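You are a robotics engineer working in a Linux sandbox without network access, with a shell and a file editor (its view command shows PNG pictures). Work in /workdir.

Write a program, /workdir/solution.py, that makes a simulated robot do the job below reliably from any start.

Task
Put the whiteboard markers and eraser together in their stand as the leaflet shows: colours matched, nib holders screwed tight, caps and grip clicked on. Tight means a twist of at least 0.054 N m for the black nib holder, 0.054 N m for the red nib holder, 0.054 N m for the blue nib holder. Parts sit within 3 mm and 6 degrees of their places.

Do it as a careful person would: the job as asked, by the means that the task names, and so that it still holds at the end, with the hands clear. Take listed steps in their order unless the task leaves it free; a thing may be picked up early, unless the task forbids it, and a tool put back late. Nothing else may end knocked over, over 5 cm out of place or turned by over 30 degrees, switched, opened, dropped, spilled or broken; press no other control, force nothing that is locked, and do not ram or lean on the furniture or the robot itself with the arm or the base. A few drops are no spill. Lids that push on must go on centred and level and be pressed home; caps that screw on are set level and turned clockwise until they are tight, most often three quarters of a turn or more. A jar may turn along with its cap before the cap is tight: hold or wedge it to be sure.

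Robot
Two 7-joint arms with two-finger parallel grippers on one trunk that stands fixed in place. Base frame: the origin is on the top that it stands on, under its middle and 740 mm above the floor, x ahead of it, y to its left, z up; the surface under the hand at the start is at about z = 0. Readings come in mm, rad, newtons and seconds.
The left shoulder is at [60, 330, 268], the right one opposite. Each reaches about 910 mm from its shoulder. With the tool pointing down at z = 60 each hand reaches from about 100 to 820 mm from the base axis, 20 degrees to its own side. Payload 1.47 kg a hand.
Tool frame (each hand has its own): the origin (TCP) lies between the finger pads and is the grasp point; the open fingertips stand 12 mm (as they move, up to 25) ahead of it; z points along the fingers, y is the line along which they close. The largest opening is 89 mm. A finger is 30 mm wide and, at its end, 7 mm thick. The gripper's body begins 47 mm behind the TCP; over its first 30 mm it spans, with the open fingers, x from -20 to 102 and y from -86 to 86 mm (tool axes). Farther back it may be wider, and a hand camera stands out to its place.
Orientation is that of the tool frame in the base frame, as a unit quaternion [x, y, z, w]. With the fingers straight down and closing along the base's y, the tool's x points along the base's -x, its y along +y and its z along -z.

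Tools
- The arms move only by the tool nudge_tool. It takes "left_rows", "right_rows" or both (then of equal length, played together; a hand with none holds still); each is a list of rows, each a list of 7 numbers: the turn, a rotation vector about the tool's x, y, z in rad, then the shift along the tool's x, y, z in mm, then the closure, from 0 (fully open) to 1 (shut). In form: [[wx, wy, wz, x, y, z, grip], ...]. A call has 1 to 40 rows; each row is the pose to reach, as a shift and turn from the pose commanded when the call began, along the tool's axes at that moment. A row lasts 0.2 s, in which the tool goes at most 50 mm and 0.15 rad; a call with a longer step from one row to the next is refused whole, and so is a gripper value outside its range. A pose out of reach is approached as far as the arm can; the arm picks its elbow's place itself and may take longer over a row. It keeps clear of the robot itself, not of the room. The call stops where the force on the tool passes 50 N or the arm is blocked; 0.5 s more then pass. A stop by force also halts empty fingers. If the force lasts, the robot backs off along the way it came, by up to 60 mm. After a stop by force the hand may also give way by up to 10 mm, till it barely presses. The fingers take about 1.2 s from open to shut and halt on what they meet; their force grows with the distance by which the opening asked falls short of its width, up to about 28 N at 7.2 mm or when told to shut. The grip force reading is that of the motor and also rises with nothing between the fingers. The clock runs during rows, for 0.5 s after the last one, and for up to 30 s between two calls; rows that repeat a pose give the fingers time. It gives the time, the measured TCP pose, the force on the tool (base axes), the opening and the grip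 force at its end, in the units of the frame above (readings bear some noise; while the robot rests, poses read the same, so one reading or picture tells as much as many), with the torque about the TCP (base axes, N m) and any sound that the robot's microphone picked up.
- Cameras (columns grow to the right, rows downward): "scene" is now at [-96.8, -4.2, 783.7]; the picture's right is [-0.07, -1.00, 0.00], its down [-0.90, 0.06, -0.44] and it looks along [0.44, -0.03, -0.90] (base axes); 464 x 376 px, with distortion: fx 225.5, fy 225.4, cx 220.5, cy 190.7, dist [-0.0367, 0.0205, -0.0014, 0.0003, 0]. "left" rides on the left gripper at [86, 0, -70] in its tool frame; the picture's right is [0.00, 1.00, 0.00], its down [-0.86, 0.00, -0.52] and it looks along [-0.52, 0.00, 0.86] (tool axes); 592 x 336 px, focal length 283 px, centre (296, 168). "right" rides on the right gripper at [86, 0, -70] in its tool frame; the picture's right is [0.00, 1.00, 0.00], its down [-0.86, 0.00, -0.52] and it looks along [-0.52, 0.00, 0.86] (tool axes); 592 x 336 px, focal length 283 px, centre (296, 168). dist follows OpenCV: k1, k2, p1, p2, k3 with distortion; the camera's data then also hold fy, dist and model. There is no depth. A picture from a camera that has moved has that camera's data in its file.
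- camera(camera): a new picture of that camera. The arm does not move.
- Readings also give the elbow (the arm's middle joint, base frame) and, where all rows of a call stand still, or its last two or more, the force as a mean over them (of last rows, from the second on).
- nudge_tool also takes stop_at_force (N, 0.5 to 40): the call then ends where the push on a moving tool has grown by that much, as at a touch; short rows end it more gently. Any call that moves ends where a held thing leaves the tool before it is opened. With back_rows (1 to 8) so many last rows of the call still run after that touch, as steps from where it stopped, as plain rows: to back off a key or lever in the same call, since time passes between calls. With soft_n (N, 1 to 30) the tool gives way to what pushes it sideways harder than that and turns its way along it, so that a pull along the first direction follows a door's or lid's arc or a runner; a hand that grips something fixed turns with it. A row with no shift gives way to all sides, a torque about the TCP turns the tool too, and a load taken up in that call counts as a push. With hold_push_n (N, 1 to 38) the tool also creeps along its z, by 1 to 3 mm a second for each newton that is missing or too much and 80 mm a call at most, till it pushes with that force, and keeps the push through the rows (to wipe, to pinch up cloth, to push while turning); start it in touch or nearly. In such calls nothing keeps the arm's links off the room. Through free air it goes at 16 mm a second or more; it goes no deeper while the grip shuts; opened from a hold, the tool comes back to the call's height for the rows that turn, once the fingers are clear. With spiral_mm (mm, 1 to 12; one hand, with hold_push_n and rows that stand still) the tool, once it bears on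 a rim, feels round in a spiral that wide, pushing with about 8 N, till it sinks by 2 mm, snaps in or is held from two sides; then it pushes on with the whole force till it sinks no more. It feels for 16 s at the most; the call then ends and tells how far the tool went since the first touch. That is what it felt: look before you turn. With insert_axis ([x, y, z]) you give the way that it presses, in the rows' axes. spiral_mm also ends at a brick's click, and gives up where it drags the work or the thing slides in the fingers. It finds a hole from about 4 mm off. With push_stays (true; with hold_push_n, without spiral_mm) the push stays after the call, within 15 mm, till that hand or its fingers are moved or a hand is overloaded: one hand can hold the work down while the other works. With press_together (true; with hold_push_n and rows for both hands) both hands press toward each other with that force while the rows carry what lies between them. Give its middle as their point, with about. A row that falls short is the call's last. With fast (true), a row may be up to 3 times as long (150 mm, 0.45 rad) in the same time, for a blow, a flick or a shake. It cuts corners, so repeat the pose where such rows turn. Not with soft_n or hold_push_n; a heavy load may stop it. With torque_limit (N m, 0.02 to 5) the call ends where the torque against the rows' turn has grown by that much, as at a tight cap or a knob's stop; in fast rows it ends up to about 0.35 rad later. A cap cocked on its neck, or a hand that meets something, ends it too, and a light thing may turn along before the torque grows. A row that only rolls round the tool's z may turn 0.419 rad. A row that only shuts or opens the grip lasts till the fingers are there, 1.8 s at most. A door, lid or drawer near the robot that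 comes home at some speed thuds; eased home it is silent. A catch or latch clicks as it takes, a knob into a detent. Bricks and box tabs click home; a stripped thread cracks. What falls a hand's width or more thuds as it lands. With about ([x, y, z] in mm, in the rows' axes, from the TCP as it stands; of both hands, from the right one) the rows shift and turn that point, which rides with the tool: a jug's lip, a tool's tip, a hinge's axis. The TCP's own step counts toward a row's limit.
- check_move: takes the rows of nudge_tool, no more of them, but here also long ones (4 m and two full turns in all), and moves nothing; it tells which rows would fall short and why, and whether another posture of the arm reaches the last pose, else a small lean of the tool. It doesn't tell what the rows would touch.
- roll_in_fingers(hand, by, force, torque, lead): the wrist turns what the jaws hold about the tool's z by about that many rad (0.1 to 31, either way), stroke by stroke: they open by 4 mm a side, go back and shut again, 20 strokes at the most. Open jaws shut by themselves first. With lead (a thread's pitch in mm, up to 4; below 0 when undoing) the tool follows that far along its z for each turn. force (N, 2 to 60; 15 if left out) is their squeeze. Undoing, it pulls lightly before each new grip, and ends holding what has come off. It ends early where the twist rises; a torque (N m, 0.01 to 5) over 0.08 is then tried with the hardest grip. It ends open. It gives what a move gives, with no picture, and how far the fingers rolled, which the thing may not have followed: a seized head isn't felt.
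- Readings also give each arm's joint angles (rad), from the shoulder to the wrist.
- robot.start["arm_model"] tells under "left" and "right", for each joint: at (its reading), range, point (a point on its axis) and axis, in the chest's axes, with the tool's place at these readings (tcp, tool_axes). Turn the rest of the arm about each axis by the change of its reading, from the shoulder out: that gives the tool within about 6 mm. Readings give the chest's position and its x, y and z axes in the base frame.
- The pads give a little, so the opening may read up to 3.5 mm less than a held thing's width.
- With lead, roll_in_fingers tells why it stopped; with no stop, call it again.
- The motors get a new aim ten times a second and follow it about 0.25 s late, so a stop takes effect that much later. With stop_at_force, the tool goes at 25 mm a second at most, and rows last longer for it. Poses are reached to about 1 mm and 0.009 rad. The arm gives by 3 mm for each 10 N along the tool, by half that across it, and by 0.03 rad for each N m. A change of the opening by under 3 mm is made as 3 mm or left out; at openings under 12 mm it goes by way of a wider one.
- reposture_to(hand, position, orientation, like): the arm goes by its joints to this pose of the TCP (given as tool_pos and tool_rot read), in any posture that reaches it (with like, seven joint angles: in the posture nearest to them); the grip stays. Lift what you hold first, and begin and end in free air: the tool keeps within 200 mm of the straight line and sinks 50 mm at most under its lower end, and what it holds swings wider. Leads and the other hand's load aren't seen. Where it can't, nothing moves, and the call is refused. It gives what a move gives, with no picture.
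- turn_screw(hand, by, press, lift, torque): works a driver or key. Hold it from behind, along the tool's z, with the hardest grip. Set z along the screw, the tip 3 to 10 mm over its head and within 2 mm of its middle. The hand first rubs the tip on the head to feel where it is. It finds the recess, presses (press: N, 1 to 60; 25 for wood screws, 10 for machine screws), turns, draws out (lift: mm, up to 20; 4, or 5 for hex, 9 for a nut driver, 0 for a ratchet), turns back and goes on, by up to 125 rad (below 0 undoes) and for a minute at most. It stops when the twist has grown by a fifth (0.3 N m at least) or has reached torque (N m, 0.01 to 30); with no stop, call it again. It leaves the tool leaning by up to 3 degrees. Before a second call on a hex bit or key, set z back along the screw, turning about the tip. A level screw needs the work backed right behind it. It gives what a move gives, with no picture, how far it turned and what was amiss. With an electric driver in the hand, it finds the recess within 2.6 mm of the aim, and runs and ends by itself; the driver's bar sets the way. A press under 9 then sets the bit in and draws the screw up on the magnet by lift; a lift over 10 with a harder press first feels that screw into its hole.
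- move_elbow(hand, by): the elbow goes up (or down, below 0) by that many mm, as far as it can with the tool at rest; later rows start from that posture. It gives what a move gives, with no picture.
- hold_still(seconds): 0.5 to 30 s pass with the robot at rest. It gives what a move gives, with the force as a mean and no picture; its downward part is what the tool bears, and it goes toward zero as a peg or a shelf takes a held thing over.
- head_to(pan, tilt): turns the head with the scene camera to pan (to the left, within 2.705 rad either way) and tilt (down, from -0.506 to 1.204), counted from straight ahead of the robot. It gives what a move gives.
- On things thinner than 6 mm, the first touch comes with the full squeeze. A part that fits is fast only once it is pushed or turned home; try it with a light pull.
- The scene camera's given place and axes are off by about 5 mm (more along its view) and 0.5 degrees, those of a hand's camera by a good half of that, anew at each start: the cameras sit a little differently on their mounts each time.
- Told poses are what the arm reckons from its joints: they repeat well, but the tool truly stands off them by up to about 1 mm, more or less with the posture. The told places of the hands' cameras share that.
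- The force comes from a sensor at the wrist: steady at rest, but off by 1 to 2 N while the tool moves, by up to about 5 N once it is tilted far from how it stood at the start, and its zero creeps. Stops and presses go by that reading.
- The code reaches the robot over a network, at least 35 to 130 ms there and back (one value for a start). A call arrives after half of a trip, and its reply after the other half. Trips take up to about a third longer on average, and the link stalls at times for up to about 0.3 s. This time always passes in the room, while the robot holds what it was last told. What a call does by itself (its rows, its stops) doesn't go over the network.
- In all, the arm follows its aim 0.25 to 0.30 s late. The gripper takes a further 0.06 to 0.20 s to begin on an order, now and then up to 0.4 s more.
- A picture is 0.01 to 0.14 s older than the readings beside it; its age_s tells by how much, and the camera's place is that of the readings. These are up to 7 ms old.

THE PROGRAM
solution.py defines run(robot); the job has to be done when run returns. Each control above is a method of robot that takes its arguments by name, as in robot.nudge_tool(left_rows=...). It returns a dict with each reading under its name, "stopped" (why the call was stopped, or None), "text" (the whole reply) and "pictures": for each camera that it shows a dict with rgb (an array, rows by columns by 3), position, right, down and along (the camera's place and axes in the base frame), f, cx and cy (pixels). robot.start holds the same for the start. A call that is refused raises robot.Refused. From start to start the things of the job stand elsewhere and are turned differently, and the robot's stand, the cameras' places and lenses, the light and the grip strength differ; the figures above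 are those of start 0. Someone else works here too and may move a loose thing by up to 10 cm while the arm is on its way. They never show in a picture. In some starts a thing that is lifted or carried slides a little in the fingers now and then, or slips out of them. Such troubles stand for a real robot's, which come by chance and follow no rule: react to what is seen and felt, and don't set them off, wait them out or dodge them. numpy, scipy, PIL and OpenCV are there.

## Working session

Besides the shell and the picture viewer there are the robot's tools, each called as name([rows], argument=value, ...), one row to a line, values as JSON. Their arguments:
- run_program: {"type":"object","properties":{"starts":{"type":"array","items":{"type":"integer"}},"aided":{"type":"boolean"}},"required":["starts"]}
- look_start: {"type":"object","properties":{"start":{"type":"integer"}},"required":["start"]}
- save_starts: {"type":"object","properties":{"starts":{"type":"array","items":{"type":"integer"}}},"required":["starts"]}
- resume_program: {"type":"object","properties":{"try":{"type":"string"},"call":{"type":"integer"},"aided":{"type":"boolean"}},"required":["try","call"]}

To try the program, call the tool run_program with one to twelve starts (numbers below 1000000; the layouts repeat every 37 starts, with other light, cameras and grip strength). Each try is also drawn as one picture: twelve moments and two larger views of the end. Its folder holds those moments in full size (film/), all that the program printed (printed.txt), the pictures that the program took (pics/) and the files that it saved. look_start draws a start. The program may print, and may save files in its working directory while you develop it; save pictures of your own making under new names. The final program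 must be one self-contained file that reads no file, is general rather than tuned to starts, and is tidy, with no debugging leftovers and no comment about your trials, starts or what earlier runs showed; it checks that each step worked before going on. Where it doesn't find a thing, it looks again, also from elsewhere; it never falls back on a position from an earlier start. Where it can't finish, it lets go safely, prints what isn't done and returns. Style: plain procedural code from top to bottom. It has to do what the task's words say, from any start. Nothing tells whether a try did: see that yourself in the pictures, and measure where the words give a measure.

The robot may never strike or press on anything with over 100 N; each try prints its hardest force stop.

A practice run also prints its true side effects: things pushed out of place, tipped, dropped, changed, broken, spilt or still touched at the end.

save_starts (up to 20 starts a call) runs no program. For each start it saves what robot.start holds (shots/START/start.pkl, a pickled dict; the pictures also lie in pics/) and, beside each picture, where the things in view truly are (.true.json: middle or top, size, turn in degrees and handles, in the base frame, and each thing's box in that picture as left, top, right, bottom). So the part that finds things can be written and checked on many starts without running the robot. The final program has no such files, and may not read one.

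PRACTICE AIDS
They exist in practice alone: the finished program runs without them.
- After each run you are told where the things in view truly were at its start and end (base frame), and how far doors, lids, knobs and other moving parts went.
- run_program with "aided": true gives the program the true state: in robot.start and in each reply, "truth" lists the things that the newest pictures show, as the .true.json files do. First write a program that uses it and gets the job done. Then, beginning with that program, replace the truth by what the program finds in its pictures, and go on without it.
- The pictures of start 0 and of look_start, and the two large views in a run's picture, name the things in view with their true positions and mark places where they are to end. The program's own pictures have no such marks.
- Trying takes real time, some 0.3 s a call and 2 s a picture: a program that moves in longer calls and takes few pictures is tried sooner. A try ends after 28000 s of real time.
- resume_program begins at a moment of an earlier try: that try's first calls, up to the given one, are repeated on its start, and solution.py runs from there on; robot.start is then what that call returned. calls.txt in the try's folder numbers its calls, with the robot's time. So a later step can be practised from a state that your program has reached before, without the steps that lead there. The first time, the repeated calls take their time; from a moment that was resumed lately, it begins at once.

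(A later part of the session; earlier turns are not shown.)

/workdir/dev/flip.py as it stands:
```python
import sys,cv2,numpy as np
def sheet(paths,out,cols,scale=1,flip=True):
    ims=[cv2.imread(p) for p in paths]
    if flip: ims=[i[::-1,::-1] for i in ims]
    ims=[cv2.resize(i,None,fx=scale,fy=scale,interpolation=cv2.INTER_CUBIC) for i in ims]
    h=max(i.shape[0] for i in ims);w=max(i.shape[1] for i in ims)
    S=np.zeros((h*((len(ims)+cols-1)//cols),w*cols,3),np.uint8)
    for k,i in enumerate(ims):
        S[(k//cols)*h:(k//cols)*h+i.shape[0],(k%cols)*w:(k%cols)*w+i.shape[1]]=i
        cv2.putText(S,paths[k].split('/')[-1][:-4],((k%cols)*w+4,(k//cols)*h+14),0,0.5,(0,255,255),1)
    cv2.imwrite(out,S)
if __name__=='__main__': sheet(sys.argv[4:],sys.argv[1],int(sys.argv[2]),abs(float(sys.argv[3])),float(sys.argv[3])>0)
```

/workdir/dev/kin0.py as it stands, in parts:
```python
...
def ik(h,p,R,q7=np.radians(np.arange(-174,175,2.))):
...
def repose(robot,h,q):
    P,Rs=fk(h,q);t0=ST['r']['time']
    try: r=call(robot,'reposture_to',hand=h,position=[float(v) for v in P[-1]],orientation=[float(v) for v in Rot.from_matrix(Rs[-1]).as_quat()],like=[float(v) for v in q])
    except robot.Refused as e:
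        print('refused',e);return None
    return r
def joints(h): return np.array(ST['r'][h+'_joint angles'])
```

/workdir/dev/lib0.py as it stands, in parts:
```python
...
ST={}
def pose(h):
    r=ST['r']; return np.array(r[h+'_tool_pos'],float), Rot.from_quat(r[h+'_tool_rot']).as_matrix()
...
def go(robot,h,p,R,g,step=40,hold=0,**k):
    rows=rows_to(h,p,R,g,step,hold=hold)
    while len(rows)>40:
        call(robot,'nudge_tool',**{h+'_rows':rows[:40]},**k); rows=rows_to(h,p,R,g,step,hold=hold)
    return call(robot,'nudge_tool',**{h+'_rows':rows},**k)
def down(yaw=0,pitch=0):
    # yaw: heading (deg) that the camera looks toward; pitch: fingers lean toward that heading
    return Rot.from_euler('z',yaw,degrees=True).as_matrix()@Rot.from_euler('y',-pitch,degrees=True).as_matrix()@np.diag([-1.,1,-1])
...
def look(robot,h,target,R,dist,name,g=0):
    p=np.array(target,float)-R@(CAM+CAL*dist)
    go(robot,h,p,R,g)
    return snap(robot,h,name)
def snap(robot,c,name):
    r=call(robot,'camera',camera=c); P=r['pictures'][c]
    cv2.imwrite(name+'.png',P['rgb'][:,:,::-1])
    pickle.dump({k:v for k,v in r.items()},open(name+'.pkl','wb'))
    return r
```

```bash
cd /workdir/runs/005_start2; cat log.txt; python3 ../../dev/flip.py ../../view/a.png 3 1.15 g_side.png g_side21.png g_side_near.png g_front89.png g_front45.png g_front21.png g_front0.png own21.png own0.png mast1.png mast2.png mast3.png
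```

```text
repose dq 0.48 t 1.5 wall 1.3 qerr [ 0.018 -0.017 -0.006  0.002 -0.014  0.007  0.014] perr [-0.2  0.2 -0.3]
time: 1.5
left_tool_pos: [329.8, 450.2, 329.7]
left_tool_rot: [0.0, 1.0, 0.001, 0.002]
left_wrist_force: [0.2, 0.0, -0.1]
left_moment: [-0.01, 0.01, 0.0]
left_grip_width: 88.7
left_gripper_force: 0.0
left_joint angles: [0.689, -0.93, -0.672, 2.267, -0.527, 1.665, -2.953]
left_elbow: [-81.8, 489.1, 476.0]
right_tool_pos: [372.6, -120.3, 332.6]
right_tool_rot: [-0.001, 1.0, 0.0, 0.0]
right_wrist_force: [-0.2, 0.2, -0.1]
right_moment: [-0.03, -0.03, 0.0]
right_grip_width: 88.7
right_gripper_force: 0.0
right_joint angles: [1.082, -0.382, -0.401, 2.086, -0.148, 1.412, -2.412]
right_elbow: [48.1, -397.2, 558.1]
chest position: [0.1, -0.0, 268.2]
chest axes: [[1.0, 0.0002, 0.0], [-0.0002, 1.0, 0.0], [0.0, 0.0, 1.0]]
head pan, tilt: [0.061, 1.147]
repose dq 0.46 t 1.3 wall 1.0 qerr [-0.03   0.022 -0.002  0.006  0.012 -0.026 -0.026] perr [ 0.4  0.  -0.4]
repose dq 0.43 t 1.2 wall 1.1 qerr [ 0.002  0.    -0.003 -0.002  0.     0.     0.002] perr [ 0.326  0.569 -0.073]
repose dq 0.31 t 1.2 wall 0.9 qerr [ 0.008  0.001 -0.006 -0.    -0.004  0.002  0.002] perr [-0.6 -0.1 -0.7]
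look wall 2.92012882232666
21.2
43.9
0.0
0.76 0 [400.3, -480.0, 25.3] [0.4, 0.0, 0.4] 20.9 stopped in row 8 (right hand): the force on the tool changed by as much as was asked; the commanded pose now lies on the row's line, as far along as the tool got
0.76 15 [399.8, -479.3, 28.5] [-0.2, 0.6, 0.3] 20.9 stopped in row 6 (right hand): the force on the tool changed by as much as was asked; the commanded pose now lies on the row's line, as far along as the tool got
0.76 30 [399.7, -479.6, 29.3] [0.1, 0.2, 0.7] 20.9 stopped in row 5 (right hand): the force on the tool changed by as much as was asked; the commanded pose now lies on the row's line, as far along as the tool got
0.76 45 [400.2, -480.6, 31.3] [-0.3, 0.2, -0.1] 20.9 stopped in row 5 (right hand): the force on the tool changed by as much as was asked; the commanded pose now lies on the row's line, as far along as the tool got
0.76 60 [400.9, -481.1, 50.3] [0.2, -0.3, 1.8] 20.9 stopped in row 1 (right hand): the force on the tool changed by as much as was asked; the commanded pose now lies on the row's line, as far along as the tool got
0.76 -15 [400.8, -480.3, 28.4] [0.0, 0.4, 0.5] 20.9 stopped in row 6 (right hand): the force on the tool changed by as much as was asked; the commanded pose now lies on the row's line, as far along as the tool got
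0.76 -28 [400.0, -479.9, 29.4] [0.4, -0.4, 0.4] 20.9 stopped in row 6 (right hand): the force on the tool changed by as much as was asked; the commanded pose now lies on the row's line, as far along as the tool got
0 0 [399.9, -479.9, 12.5] [1.0, 0.4, 0.2] 88.7 stopped in row 14 (right hand): the force on the tool changed by as much as was asked; the commanded pose now lies on the row's line, as far along as the tool got
0.3 0 [400.1, -480.2, 20.9] [0.2, 0.0, 0.1] 61.9 stopped in row 9 (right hand): the force on the tool changed by as much as was asked; the commanded pose now lies on the row's line, as far along as the tool got
0.5 0 [400.0, -480.0, 23.6] [0.0, 0.5, 0.2] 44.8 stopped in row 9 (right hand): the force on the tool changed by as much as was asked; the commanded pose now lies on the row's line, as far along as the tool got
1 0 [400.6, -480.1, 24.7] [0.3, 0.5, 0.1] 0.0 stopped in row 9 (right hand): the force on the tool changed by as much as was asked; the commanded pose now lies on the row's line, as far along as the tool got
time: 94.1
left_tool_pos: [329.6, 450.1, 328.9]
left_tool_rot: [-0.001, 1.0, -0.002, 0.001]
left_wrist_force: [0.0, -0.1, -0.1]
left_moment: [0.01, -0.02, -0.01]
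left_grip_width: 88.7
left_gripper_force: 0.0
left_joint angles: [1.279, -1.379, -0.716, 2.196, -0.829, 2.079, -2.517]
left_elbow: [12.0, 608.2, 363.0]
right_tool_pos: [400.6, -480.1, 24.7]
right_tool_rot: [0.5, 0.866, 0.002, 0.0]
right_wrist_force: [0.3, 0.5, 0.1]
right_moment: [-0.04, 0.06, 0.01]
right_grip_width: 0.0
right_gripper_force: 21.9
right_joint angles: [1.194, -1.23, -1.637, 2.482, -1.407, 1.26, -1.599]
right_elbow: [5.9, -607.0, 363.0]
right joints allow a turn about the tool's z of: [5.411, -1.396]
chest position: [0.1, -0.0, 268.2]
chest axes: [[1.0, 0.0, 0.0], [0.0, 1.0, 0.0], [0.0, 0.0, 1.0]]
head pan, tilt: [0.061, 1.147]
stops so far: 1, the hardest at 50 N
stopped in row 9 (right hand): the force on the tool changed by as much as was asked; the commanded pose now lies on the row's line, as far along as the tool got
repose dq 3.26 t 4.4 wall 2.7 qerr [-0.065  0.025  0.049 -0.004  0.021  0.018 -0.033] perr [-0.4  0.1  0.1]
```

View /workdir/view/a.png

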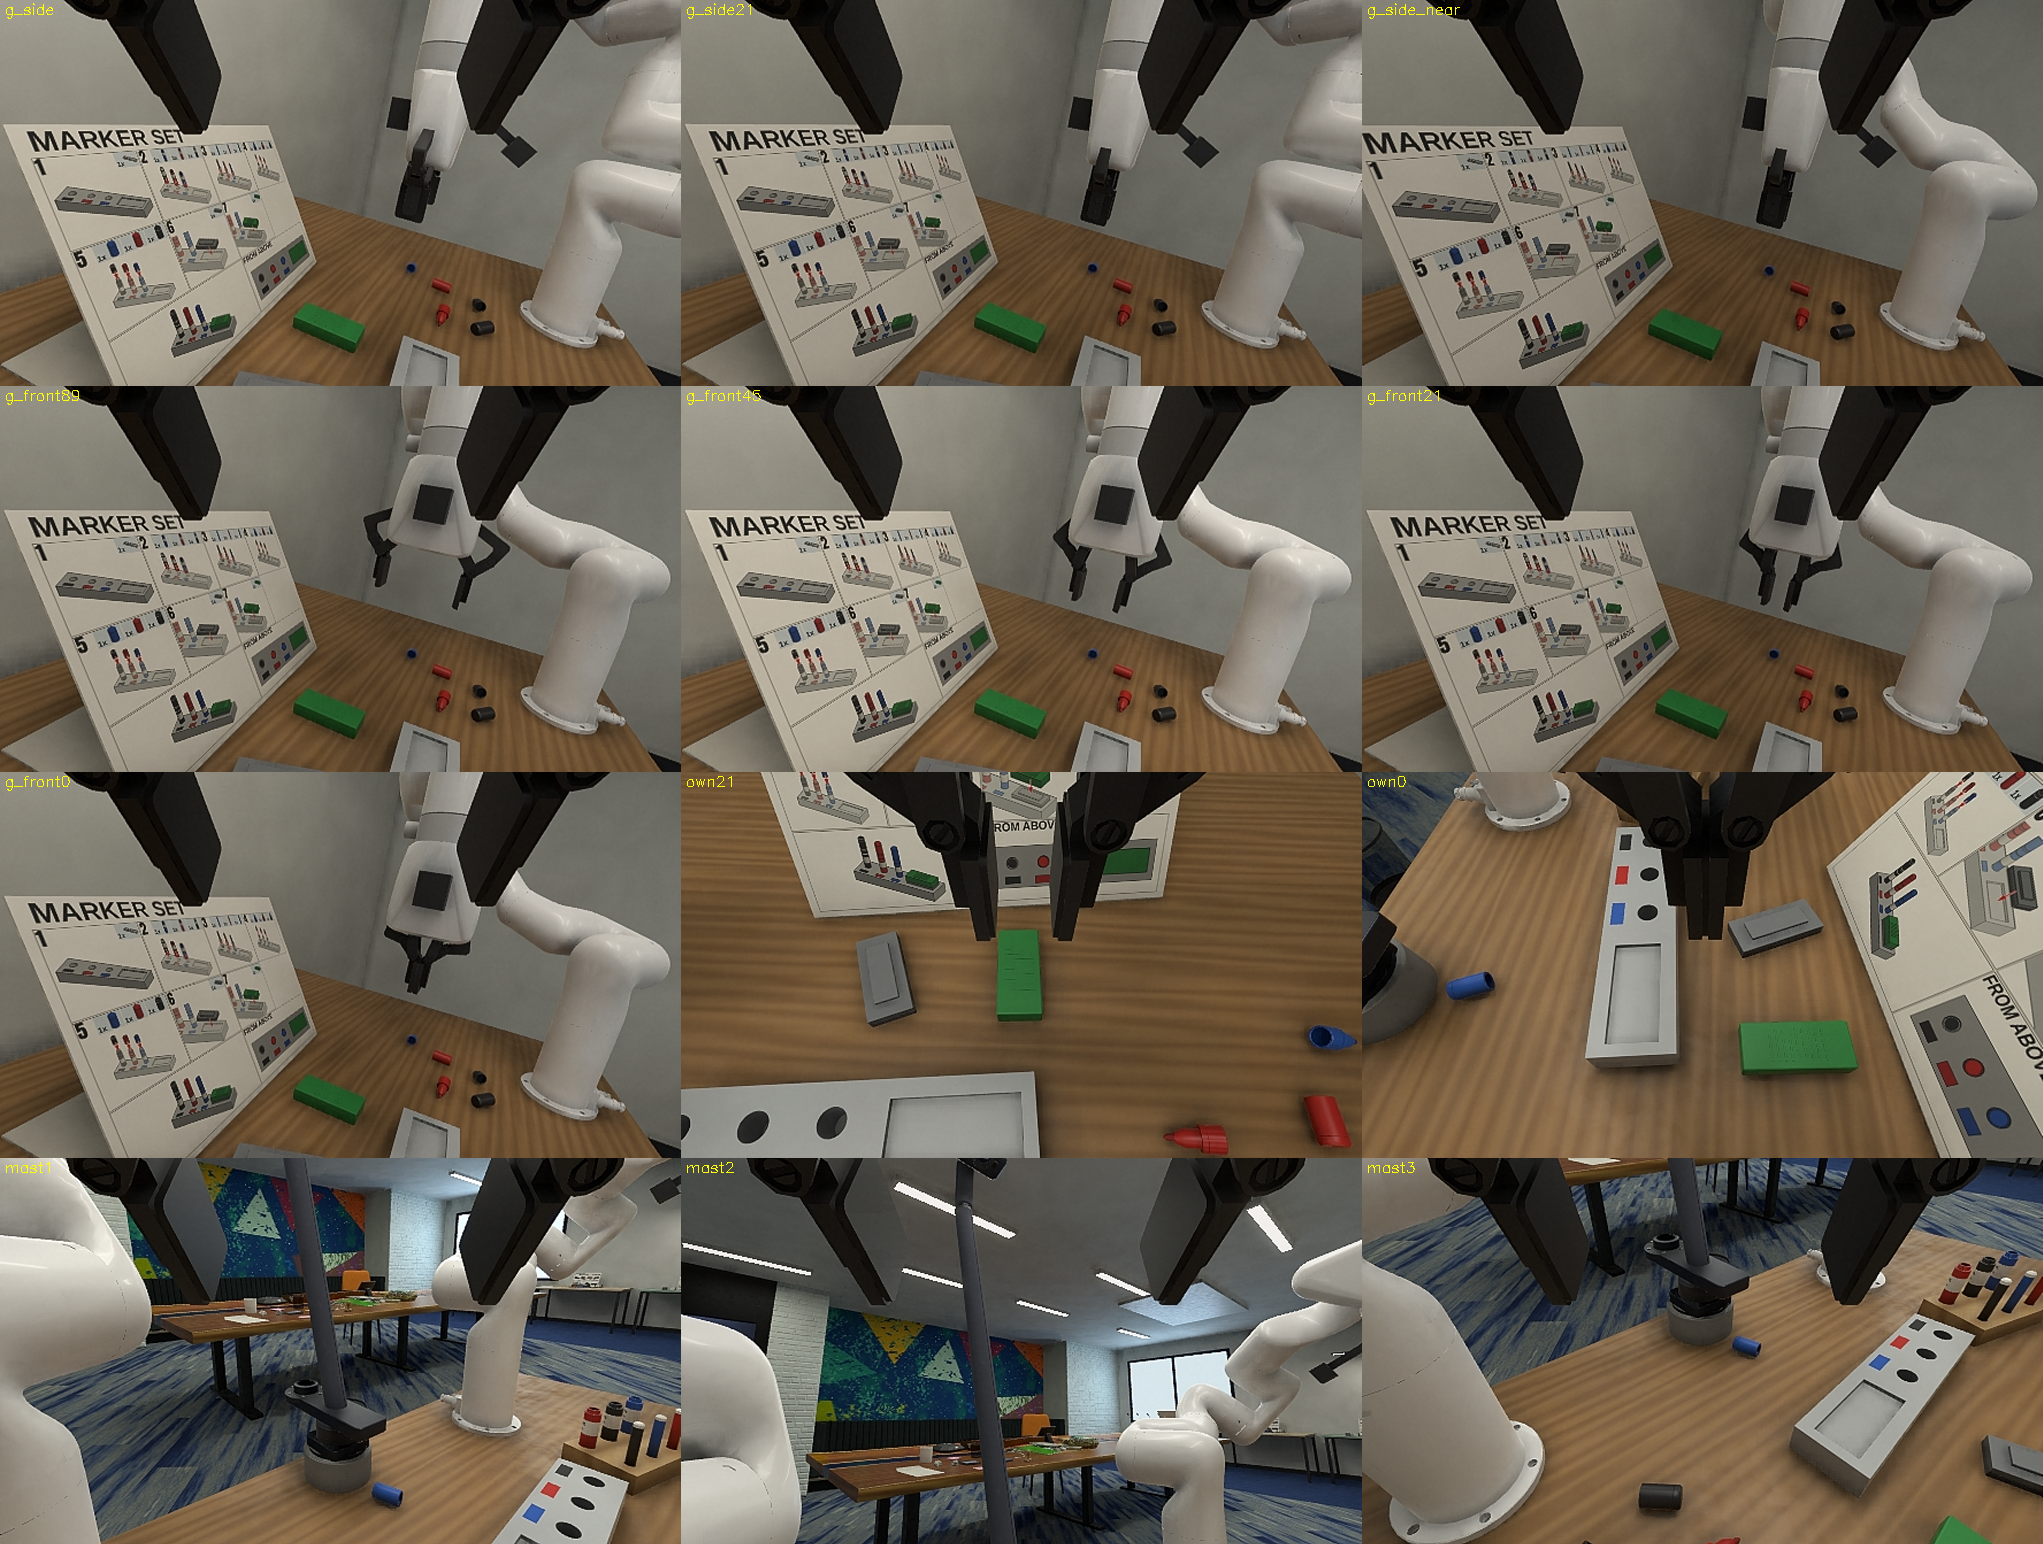

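```bash
cd /workdir; cat > dev/ortho.py <<'E'
import pickle,numpy as np,cv2
def proj(P,X):
    d=np.asarray(X,float)-P['position'];z=d@P['along']
    return np.stack([P['cx']+P['f']*(d@P['right'])/z,P['cy']+P['f']*(d@P['down'])/z],-1)
def plane(P,o,u,v,ur,vr,s,grid=10,gamma=0.7):
    U,V=np.meshgrid(np.arange(ur[0],ur[1],1/s),np.arange(vr[1],vr[0],-1/s))
    X=np.array(o,float)+U[...,None]*np.array(u,float)+V[...,None]*np.array(v,float)
    m=proj(P,X).astype(np.float32)-0.5
    im=cv2.remap(P['rgb'][:,:,::-1].copy(),m[...,0],m[...,1],cv2.INTER_CUBIC); im=(255*(im/255.)**gamma).astype(np.uint8)
    o2=im.copy()
    for a in range(int(np.ceil(ur[0]/grid))*grid,int(ur[1]),grid):
        x=int((a-ur[0])*s);cv2.line(o2,(x,0),(x,9999),(0,255,0),1)
        cv2.putText(im,str(a),(x+1,10),0,0.35,(0,255,255));cv2.putText(o2,str(a),(x+1,10),0,0.35,(0,255,255))
    for a in range(int(np.ceil(vr[0]/grid))*grid,int(vr[1]),grid):
        y=int((vr[1]-a)*s);cv2.line(o2,(0,y),(9999,y),(0,255,0),1)
        cv2.putText(im,str(a),(0,y-1),0,0.35,(0,255,255));cv2.putText(o2,str(a),(0,y-1),0,0.35,(0,255,255))
    return cv2.addWeighted(im,0.75,o2,0.25,0)
def load(f):
    r=pickle.load(open(f,'rb'));return list(r['pictures'].values())[0]
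E
python3 - <<'E'
import sys;sys.path.insert(0,'/workdir/dev')
from ortho import *
D='/workdir/runs/005_start2/'
a=plane(load(D+'g_side21.pkl'),[330,-60,230],[-1,0,0],[0,0,1],(-90,140),(-40,260),3,20,0.55)
b=plane(load(D+'g_front89.pkl'),[330,-60,230],[-1,0,0],[0,0,1],(-110,110),(-40,260),3,20,0.55)
c=plane(load(D+'g_front21.pkl'),[330,-60,230],[-1,0,0],[0,0,1],(-110,110),(-40,260),3,20,0.55)
cv2.imwrite('/workdir/view/a.png',np.hstack([a,b,c]))
P=load('/workdir/runs/004_start2/stand_all.pkl')
# stand corners -> homography
g=cv2.cvtColor(P['rgb'],cv2.COLOR_RGB2HSV)
m=((g[...,1]<45)&(g[...,2]>140)).astype(np.uint8)
cs=max(cv2.findContours(m,cv2.RETR_EXTERNAL,cv2.CHAIN_APPROX_NONE)[0],key=cv2.contourArea)
pts=cv2.approxPolyDP(cs,5,True)[:,0].astype(np.float32)
pts=cv2.cornerSubPix(cv2.cvtColor(P['rgb'],cv2.COLOR_RGB2GRAY),pts.copy(),(4,4),(-1,-1),(3,40,0.001))
def back(uv,z):
    d=P['along']+(uv[0]+.5-P['cx'])/P['f']*P['right']+(uv[1]+.5-P['cy'])/P['f']*P['down'];return P['position']+d*(z-P['position'][2])/d[2]
X=np.array([back(p,36) for p in pts]);print(X,X.mean(0),np.linalg.norm(X-np.roll(X,1,0),axis=1))
o=X.mean(0);u=np.array([np.cos(np.radians(-87.2)),np.sin(np.radians(-87.2)),0]);
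S=np.linalg.svd(X-o)[2][0];u=S*np.sign(S@u);print(np.degrees(np.arctan2(u[1],u[0])));v=np.cross([0,0,1],u)
k=np.linalg.norm(X-np.roll(X,1,0),axis=1);k=np.sort(k)[2:].mean()/300
cv2.imwrite('/workdir/view/b.png',plane(P,o,u*k,v*k,(-160,160),(-45,45),6,10,1))
E
```

```text
[[217.07153778 225.92711911  36.        ]
 [232.72238702 -68.07170197  36.        ]
 [306.93183054 -64.3796771   36.        ]
 [291.69374084 230.15483656  36.        ]] [262.10487405  80.90764415  36.        ] [ 74.74186768 294.4151081   74.3012285  294.92843049]
-86.99849280389554
```

View /workdir/view/a.png

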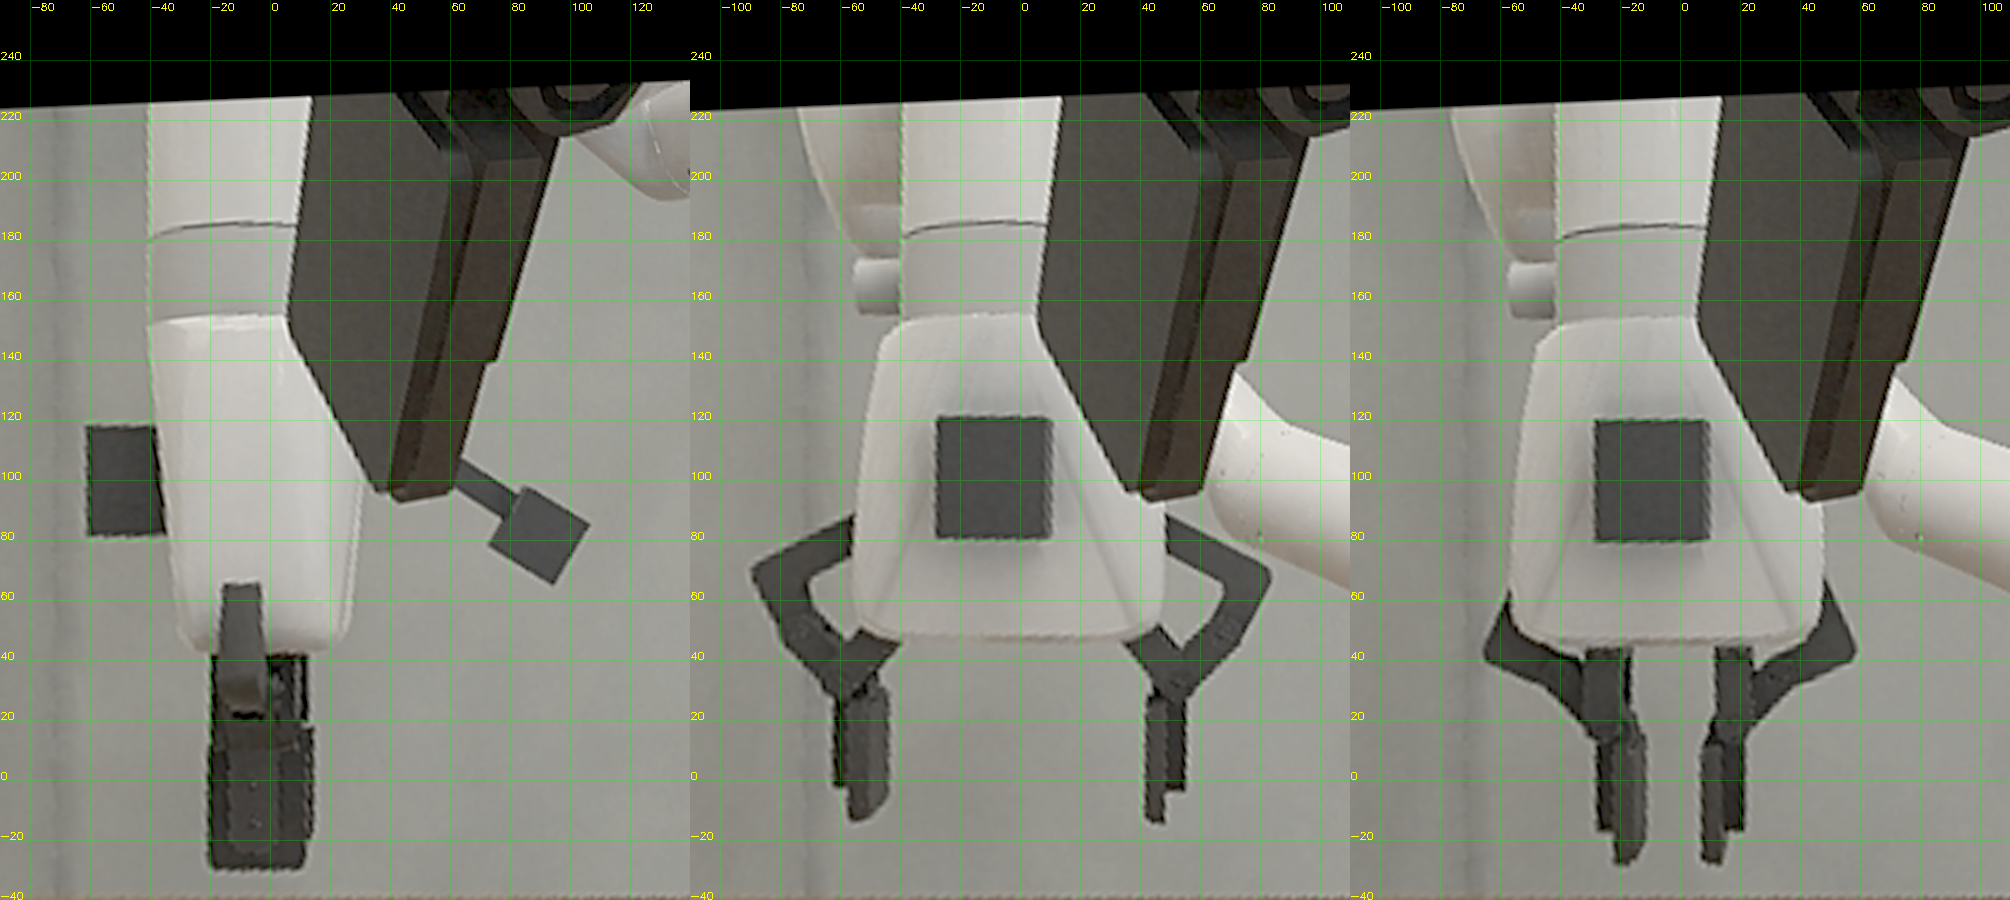

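View /workdir/view/b.png

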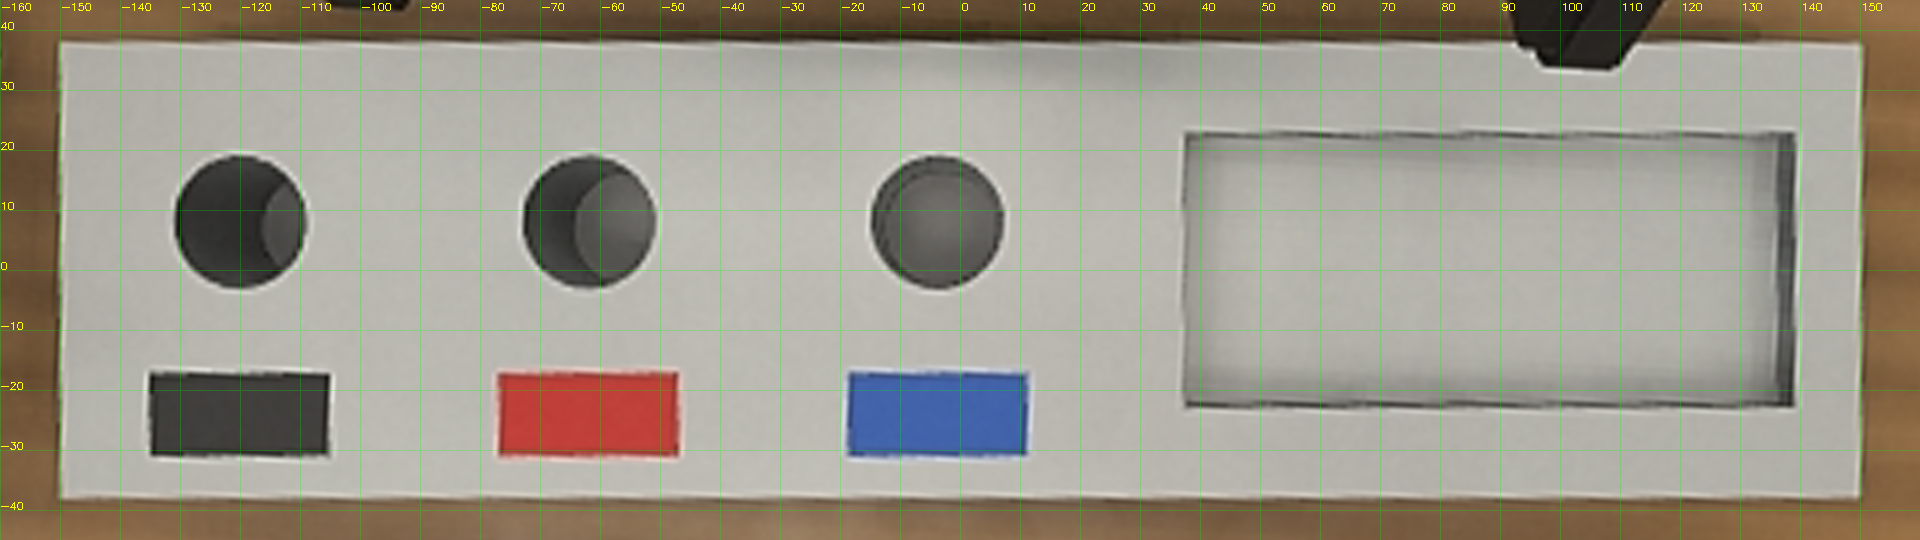

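```bash
cd /workdir
cat dev/lib0.py dev/kin0.py > solution.py; cat > dev/exp0.py <<'E'
def near(h,p,R):
    Q=ik(h,np.array(p,float),R); return Q[np.argmin(np.linalg.norm(Q-joints(h),axis=1))]
def G(w): return 1-w/88.7
F=open('log.txt','w')
def log(*a): print(*a,file=F,flush=True)
def call(robot,name,**k):
    r=getattr(robot,name)(**k)
    if 'left_tool_pos' in r: ST['r']=r
    return r
def st(tag,h):
    r=ST['r'];ex=[l for l in r['text'].split('\n') if not l.startswith(('left','right','chest','head','time','truth'))]
    log(tag,r['time'],r[h+'_tool_pos'],r[h+'_wrist_force'],r[h+'_moment'],r[h+'_grip_width'],r[h+'_gripper_force'],' | '.join(ex)[:330])
def truth(robot,*keys):
    r=robot.camera(camera='scene')
    for t in r['truth']:
        if any(k in t['name'] for k in keys): log('   ',t['name'],t['centre'],t['yaw'],t['tilt'],t['foot_top_z'])
    return {t['name']:t for t in r['truth']}
def V(x,y,z): return np.array([x,y,z],float)
def socket(T,i):
    s=T['marker stand'];a=np.radians(s['yaw']);u=V(np.cos(a),np.sin(a),0);v=V(-np.sin(a),np.cos(a),0)
    return np.array(s['centre'])*[1,1,0]+u*(-120+58*i)+v*8
Z=V(0,0,1)
E
cat dev/exp0.py >> solution.py; cat >> solution.py <<'E'
def run(robot):
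    np.set_printoptions(precision=2,suppress=True,linewidth=150)
    ST['r']=robot.start
    T={t['name']:t for t in robot.start['truth']}
    h='left';go(robot,'right',[300,-400,330],down(0),0)
    for kind,w,zt,zdown in(('marker barrel',21,87,84),('ink cartridge',12,105,119)):
      for i,c in enumerate(('black','red','blue')):
        b=np.array(T[c+' '+kind]['centre'])*[1,1,0];R=down(-16)
        go(robot,h,b+Z*160,R,G(w+20));go(robot,h,b+Z*zt,R,G(w+20))
        go(robot,h,b+Z*zt,R,1);st('grip',h)
        go(robot,h,b+Z*(zt+35),R,1,step=10);st('lift',h)
        go(robot,h,b+Z*215,R,1);s=socket(T,i)
        go(robot,h,s+Z*215,R,1)
        top=zt-5+(36 if w==21 else 92)
        go(robot,h,s+Z*(top+4),R,1);snap(robot,h,c+kind[:3]+'_pre')
        r=go(robot,h,s+Z*zdown,R,1,step=3,stop_at_force=4);st('down',h)
        if r['stopped'] and pose(h)[0][2]>top-4:
            call(robot,'nudge_tool',left_rows=[[0,0,0,0,0,0,1]]*3,hold_push_n=8,spiral_mm=3);st('spiral',h)
        if w==21:
            call(robot,'nudge_tool',left_rows=[[0,0,0,0,0,0,1]]*6,hold_push_n=20);st('push',h)
        p=pose(h)[0];go(robot,h,p,R,G(w+15));st('open',h);go(robot,h,p*[1,1,0]+Z*170,R,G(w+15))
        truth(robot,c+' '+kind,'stand')
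    look(robot,h,socket(T,1)+Z*85,down(0,20),150,'after')
E
```

```text
(no output)
```

run_program(starts=[2], aided=true)

```text
start 2: the program ran to its end; ended at 118 s after 79 calls; force stops 0; side effects: none; picture: runs/006_start2/film.png
truly, at the start (base frame, mm): marker stand middle [262.0, 80.0, 18.0], turned -87.0 degrees; black marker barrel middle [245.0, 366.0, 48.0], turned -106.0 degrees; black ink cartridge middle [283.0, 297.0, 49.0], turned -106.0 degrees; red marker barrel middle [229.0, 313.0, 48.0], turned -106.0 degrees; red ink cartridge middle [314.0, 402.0, 49.0], turned -106.0 degrees; blue marker barrel middle [261.0, 418.0, 48.0], turned -106.0 degrees; blue ink cartridge middle [299.0, 350.0, 49.0], turned -106.0 degrees; felt pad middle [411.0, 86.0, 9.0], turned -159.0 degrees; black nib holder middle [204.0, -290.0, 9.0], turned -76.0 degrees; black marker cap middle [195.0, -205.0, 11.0], turned -133.0 degrees; red nib holder middle [261.0, -195.0, 9.0], turned 86.0 degrees; red marker cap middle [273.0, -307.0, 11.0], turned -6.0 degrees; blue nib holder middle [343.0, -353.0, 9.0], turned -92.0 degrees; eraser grip middle [413.0, -55.0, 10.0], turned 1.0 degrees; leaflet middle [604.0, -14.0, 133.0], turned -86.0 degrees; refill rack middle [272.0, 358.0, 15.0], turned -106.0 degrees
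truly, at the end (base frame, mm): marker stand middle [262.0, 80.0, 18.0], turned -87.0 degrees; black marker barrel middle [264.0, 200.0, 51.0], turned -106.0 degrees; black ink cartridge middle [264.0, 201.0, 56.0], turned -99.0 degrees; red marker barrel middle [229.0, 312.0, 48.0], turned -106.0 degrees; red ink cartridge middle [267.0, 143.0, 52.0], turned -124.0 degrees; blue marker barrel middle [269.0, 85.0, 51.0], turned -116.0 degrees; blue ink cartridge middle [270.0, 84.0, 56.0], turned -106.0 degrees; felt pad middle [411.0, 86.0, 9.0], turned -159.0 degrees; black nib holder middle [204.0, -290.0, 9.0], turned -76.0 degrees; black marker cap middle [195.0, -205.0, 11.0], turned -133.0 degrees; red nib holder middle [261.0, -195.0, 9.0], turned 86.0 degrees; red marker cap middle [273.0, -307.0, 11.0], turned -6.0 degrees; blue nib holder middle [343.0, -353.0, 9.0], turned -92.0 degrees; eraser grip middle [413.0, -55.0, 10.0], turned 1.0 degrees; refill rack middle [272.0, 357.0, 15.0], turned -106.0 degrees; leaflet middle [604.0, -14.0, 133.0], turned -86.0 degrees
```

```bash
cd /workdir/runs/006_start2; cut -c1-300 log.txt; python3 ../../dev/flip.py ../../view/a.png 2 1.3 blackmar_pre.png redmar_pre.png blueink_pre.png after.png
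```

```text
grip 7.3 [244.8, 366.0, 87.3] [0.2, 0.2, 0.3] [0.01, 0.0, -0.01] 20.9 27.4 
lift 8.8 [244.9, 365.7, 122.0] [0.1, 0.0, -0.3] [0.0, 0.01, 0.0] 20.9 27.8 
down 16.1 [264.1, 200.1, 90.4] [-0.1, 0.1, 0.4] [0.02, 0.0, 0.0] 20.9 27.7 stopped in row 13 (left hand): the force on the tool changed by as much as was asked; the commanded pose now lies on the row's line, as far along as the tool got
push 17.9 [264.9, 199.6, 89.8] [-5.9, 5.4, 19.4] [0.19, 0.14, -0.01] 20.9 27.8 
open 19.6 [263.9, 199.9, 83.0] [0.1, 0.1, -0.1] [-0.01, 0.0, -0.01] 36.0 0.0 
    marker stand [262.0, 80.0, 18.0] -87.0 0 [0.0, 36.0]
    black marker barrel [264.0, 200.0, 51.0] -107.0 0 [8.0, 94.0]
grip 24.4 [233.1, 299.8, 124.9] [0.1, 0.0, -0.1] [0.01, -0.01, 0.0] 0.0 17.6 
lift 25.2 [233.1, 299.8, 124.9] [0.1, 0.1, -0.2] [-0.01, 0.0, 0.0] 0.0 17.1 
down 33.6 [266.6, 141.7, 84.1] [0.2, 0.1, -0.2] [-0.01, 0.01, -0.01] 0.0 17.7 
push 35.5 [266.6, 141.1, 60.7] [-10.5, 6.4, 27.2] [0.08, 0.02, 0.05] 0.0 21.6 
open 37.6 [267.4, 140.9, 57.6] [-0.7, 0.2, 5.7] [0.09, 0.03, -0.02] 31.7 6.0 
    marker stand [262.0, 80.0, 18.0] -87.0 0 [0.0, 36.0]
    red marker barrel [229.0, 313.0, 48.0] -106.0 0 [5.0, 91.0]
grip 43.2 [261.3, 418.5, 87.1] [0.0, -0.1, -0.2] [0.02, -0.02, 0.0] 20.9 27.2 
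lift 45.4 [261.1, 417.9, 122.3] [0.0, -0.1, -0.5] [0.02, -0.01, -0.01] 20.9 28.0 
down 53.2 [269.4, 83.1, 117.0] [1.7, 0.5, 0.4] [0.06, -0.14, -0.01] 20.9 27.9 stopped in row 4 (left hand): the force on the tool changed by as much as was asked; the commanded pose now lies on the row's line, as far along as the tool got
spiral 57.0 [270.3, 84.0, 89.6] [0.2, 0.1, 0.9] [0.04, -0.02, -0.01] 20.9 27.8 the left tool went since the first touch: [0.7, 1.2, -27.3] | stopped in row 3 (left hand): it sank and bears again, or is held from two sides; the commanded pose is now the measured one
push 58.7 [271.7, 82.8, 88.9] [-2.1, 6.9, 20.6] [0.3, -0.02, -0.02] 20.9 27.9 
open 60.5 [269.4, 83.8, 81.3] [0.0, 0.0, -0.1] [0.0, -0.02, -0.01] 35.6 0.2 
    marker stand [262.0, 80.0, 18.0] -87.0 0 [0.0, 36.0]
    blue marker barrel [269.0, 84.0, 51.0] -116.0 0 [8.0, 94.0]
grip 65.9 [283.5, 297.2, 104.7] [-0.1, 0.0, 0.5] [0.02, 0.01, -0.01] 12.1 27.9 
lift 67.3 [282.4, 297.1, 139.8] [-0.1, 0.0, -0.5] [0.0, -0.03, -0.01] 12.1 27.8 
down 76.1 [264.1, 200.4, 119.5] [-0.3, -0.2, 1.5] [0.0, -0.01, 0.0] 12.1 28.0 
open 77.4 [264.1, 200.2, 118.5] [0.0, 0.0, 0.1] [0.0, -0.01, -0.01] 26.8 0.1 
    marker stand [262.0, 80.0, 18.0] -87.0 0 [0.0, 36.0]
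    black ink cartridge [264.0, 201.0, 56.0] -99.0 0 [12.0, 100.0]
grip 82.6 [313.9, 401.2, 105.2] [0.1, 0.0, 0.0] [0.0, 0.0, -0.01] 12.1 28.4 
lift 84.2 [314.4, 402.2, 140.2] [0.0, 0.1, -0.4] [-0.01, -0.01, -0.01] 12.1 27.8 
down 95.4 [266.9, 142.7, 119.5] [0.0, -0.1, 0.0] [0.01, -0.01, -0.01] 12.1 27.2 
open 96.8 [266.9, 142.7, 119.5] [0.0, -0.2, 0.1] [0.03, -0.02, -0.01] 26.8 0.0 
    marker stand [262.0, 80.0, 18.0] -87.0 0 [0.0, 36.0]
    red ink cartridge [267.0, 143.0, 52.0] -124.0 0 [8.0, 96.0]
grip 102.1 [298.9, 349.7, 104.9] [0.1, -0.1, -0.1] [0.02, -0.01, 0.0] 12.1 28.3 
lift 104.3 [299.0, 350.4, 139.3] [0.0, -0.2, -0.3] [0.03, -0.01, -0.01] 12.1 28.3 
down 114.2 [270.3, 84.5, 119.7] [-0.1, 0.0, 2.4] [0.01, 0.03, 0.01] 12.1 28.0 
open 115.0 [269.7, 85.2, 118.5] [0.1, -0.2, -0.3] [0.05, 0.0, 0.0] 26.8 0.1 
    marker stand [262.0, 80.0, 18.0] -87.0 0 [0.0, 36.0]
    blue ink cartridge [270.0, 84.0, 56.0] -106.0 0 [12.0, 100.0]
```

View /workdir/view/a.png

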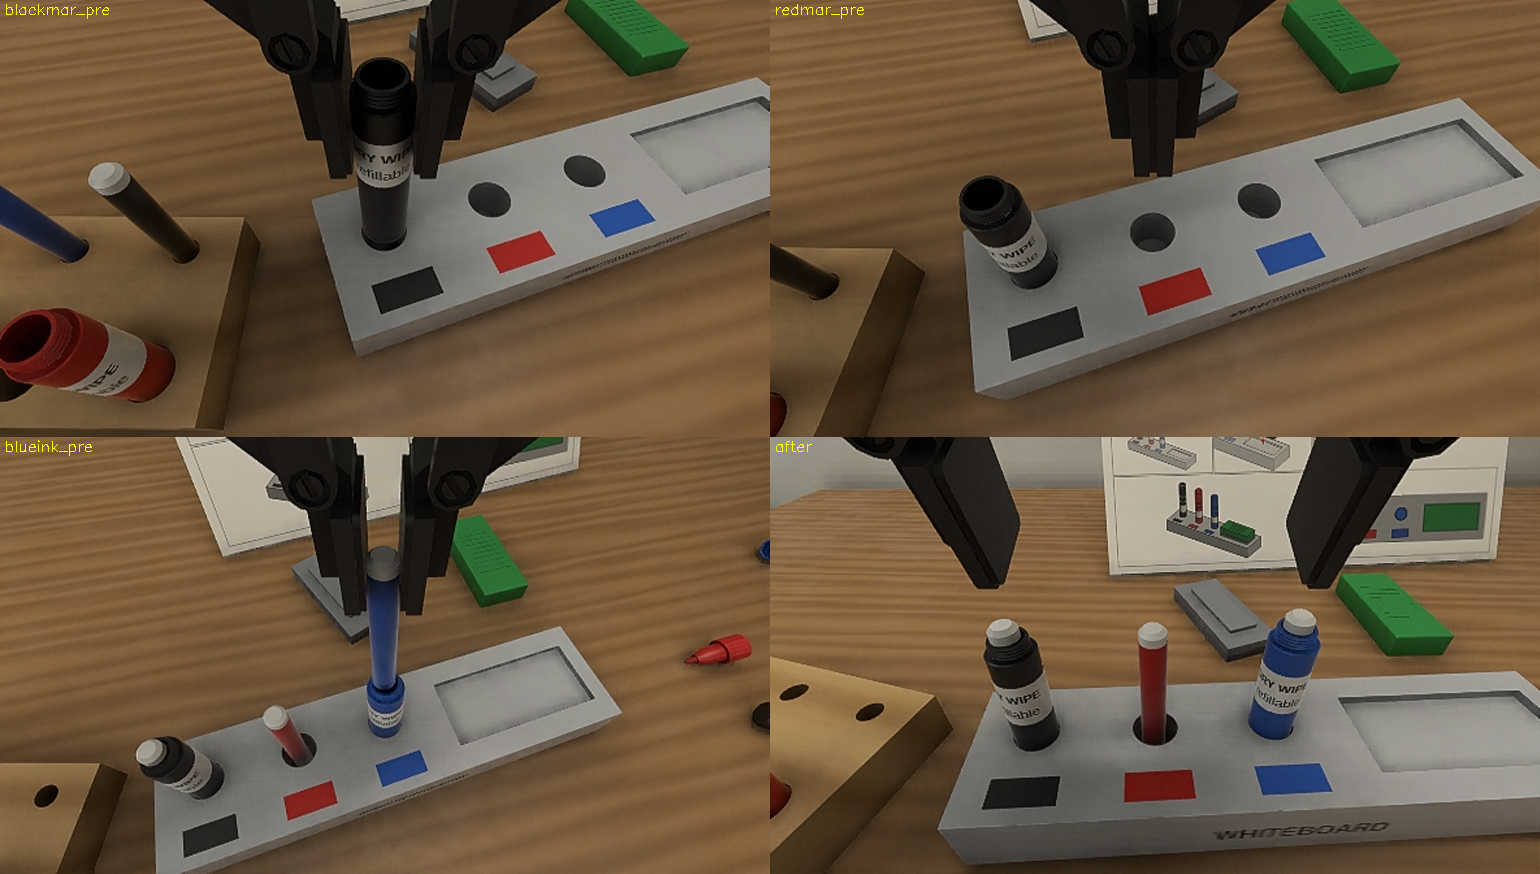

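```bash
cd /workdir; cat dev/lib0.py dev/kin0.py dev/exp0.py > solution.py; cat >> solution.py <<'E'
def run(robot):
    np.set_printoptions(precision=2,suppress=True,linewidth=150)
    call(robot,'hold_still',seconds=0.5)
    go(robot,'left',[330,450,330],down(0),0)
    T=truth(robot,'blue')
    h='right';n=T['blue nib holder'];y=np.radians(n['yaw']);e=np.radians(-15)
    hd=V(np.cos(y),np.sin(y),0);a=hd*np.cos(e)+Z*np.sin(e);B=np.array(n['centre'])-22*a
    th=50;R=down(n['yaw'],-th)
    C=(B+a*18)*[1,1,0]+Z*1.8
    p=C-R@V(-15,0,25.3)
    repose(robot,h,near(h,p+Z*120,R));go(robot,h,p+Z*50,R,G(45));snap(robot,h,'n0')
    go(robot,h,p,R,G(45),step=15);snap(robot,h,'n1');go(robot,h,p,R,G(30));go(robot,h,p,R,1);st('grip',h);snap(robot,h,'n2')
    go(robot,h,p+Z*180,R,1);snap(robot,h,'n3')
    Bt=R.T@(B-p);R2=down(40,105-th);log(R2@R.T@a)
    s=socket(T,2);p2=s+Z*105-R2@Bt
    repose(robot,h,near(h,p2+Z*80,R2));go(robot,h,p2,R2,1);snap(robot,h,'n4');truth(robot,'blue')
    go(robot,h,p2-Z*25,R2,1,step=2,stop_at_force=3);st('down',h);log('base',pose(h)[0]+R2@Bt);snap(robot,h,'n5');truth(robot,'blue')
    p=pose(h)[0];go(robot,h,p,R2,G(40));snap(robot,h,'n6');truth(robot,'blue')
    go(robot,h,p-R2[:,2]*50+Z*30,R2,G(40))
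    R=down(-20);go(robot,h,s+Z*190,R,G(40));snap(robot,h,'n7')
E
```

```text
(no output)
```

resume_program(try="006_start2", call=79, aided=true)

```text
start 2: the program ran to its end; ended at 143 s after 26 calls; force stops 0; side effects: none; picture: runs/007_start2/film.png
truly, at the start (base frame, mm): marker stand middle [262.0, 80.0, 18.0], turned -87.0 degrees; black marker barrel middle [245.0, 366.0, 48.0], turned -106.0 degrees; black ink cartridge middle [283.0, 297.0, 49.0], turned -106.0 degrees; red marker barrel middle [229.0, 313.0, 48.0], turned -106.0 degrees; red ink cartridge middle [314.0, 402.0, 49.0], turned -106.0 degrees; blue marker barrel middle [261.0, 418.0, 48.0], turned -106.0 degrees; blue ink cartridge middle [299.0, 350.0, 49.0], turned -106.0 degrees; felt pad middle [411.0, 86.0, 9.0], turned -159.0 degrees; black nib holder middle [204.0, -290.0, 9.0], turned -76.0 degrees; black marker cap middle [195.0, -205.0, 11.0], turned -133.0 degrees; red nib holder middle [261.0, -195.0, 9.0], turned 86.0 degrees; red marker cap middle [273.0, -307.0, 11.0], turned -6.0 degrees; blue nib holder middle [343.0, -353.0, 9.0], turned -92.0 degrees; eraser grip middle [413.0, -55.0, 10.0], turned 1.0 degrees; leaflet middle [604.0, -14.0, 133.0], turned -86.0 degrees; refill rack middle [272.0, 358.0, 15.0], turned -106.0 degrees
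truly, at the end (base frame, mm): marker stand middle [262.0, 80.0, 18.0], turned -87.0 degrees; black marker barrel middle [264.0, 200.0, 51.0], turned -106.0 degrees; black ink cartridge middle [264.0, 201.0, 56.0], turned -99.0 degrees; red marker barrel middle [229.0, 312.0, 48.0], turned -106.0 degrees; red ink cartridge middle [267.0, 143.0, 52.0], turned -124.0 degrees; blue marker barrel middle [269.0, 84.0, 51.0], turned -115.0 degrees; blue ink cartridge middle [269.0, 83.0, 56.0], turned -106.0 degrees; felt pad middle [411.0, 86.0, 9.0], turned -159.0 degrees; black nib holder middle [204.0, -290.0, 9.0], turned -76.0 degrees; black marker cap middle [195.0, -205.0, 11.0], turned -133.0 degrees; red nib holder middle [261.0, -195.0, 9.0], turned 86.0 degrees; red marker cap middle [273.0, -307.0, 11.0], turned -6.0 degrees; blue nib holder middle [269.0, 84.0, 115.0], turned -140.0 degrees; eraser grip middle [413.0, -55.0, 10.0], turned 1.0 degrees; refill rack middle [272.0, 357.0, 15.0], turned -106.0 degrees; leaflet middle [604.0, -14.0, 133.0], turned -86.0 degrees
```

```bash
cd /workdir/runs/007_start2; cut -c1-300 log.txt; tail -2 calls.txt; python3 ../../dev/flip.py ../../view/a.png 3 1.1 n[1-7].png
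```

```text
    blue marker barrel [269.0, 85.0, 51.0] -116.0 0 [8.0, 94.0]
    blue ink cartridge [270.0, 84.0, 56.0] -106.0 0 [12.0, 100.0]
    blue nib holder [343.0, -353.0, 9.0] -92.0 105 [-7.0, 25.0]
grip 129.1 [342.7, -359.1, 29.4] [0.2, -0.6, -0.8] [0.15, 0.02, 0.03] 20.9 28.0 
[-0. -0.  1.]
    blue marker barrel [269.0, 85.0, 51.0] -116.0 0 [8.0, 94.0]
    blue ink cartridge [270.0, 84.0, 56.0] -106.0 0 [12.0, 100.0]
    blue nib holder [270.0, 84.0, 126.0] -140.0 1 [104.0, 148.0]
down 137.5 [253.8, 70.7, 115.3] [-0.2, -1.4, 0.2] [0.17, -0.05, 0.13] 20.9 28.7 stopped in row 8 (right hand): the force on the tool changed by as much as was asked; the commanded pose now lies on the row's line, as far along as the tool got
base [270.17  84.44  92.94]
    blue marker barrel [270.0, 84.0, 51.0] -115.0 1 [8.0, 94.0]
    blue ink cartridge [270.0, 84.0, 56.0] -106.0 1 [12.0, 100.0]
    blue nib holder [270.0, 85.0, 115.0] -140.0 1 [93.0, 137.0]
    blue marker barrel [269.0, 84.0, 51.0] -115.0 0 [8.0, 94.0]
    blue ink cartridge [269.0, 83.0, 56.0] -106.0 0 [12.0, 100.0]
    blue nib holder [269.0, 84.0, 115.0] -140.0 0 [93.0, 137.0]
104 142.7 s nudge_tool
105 142.7 s camera
```

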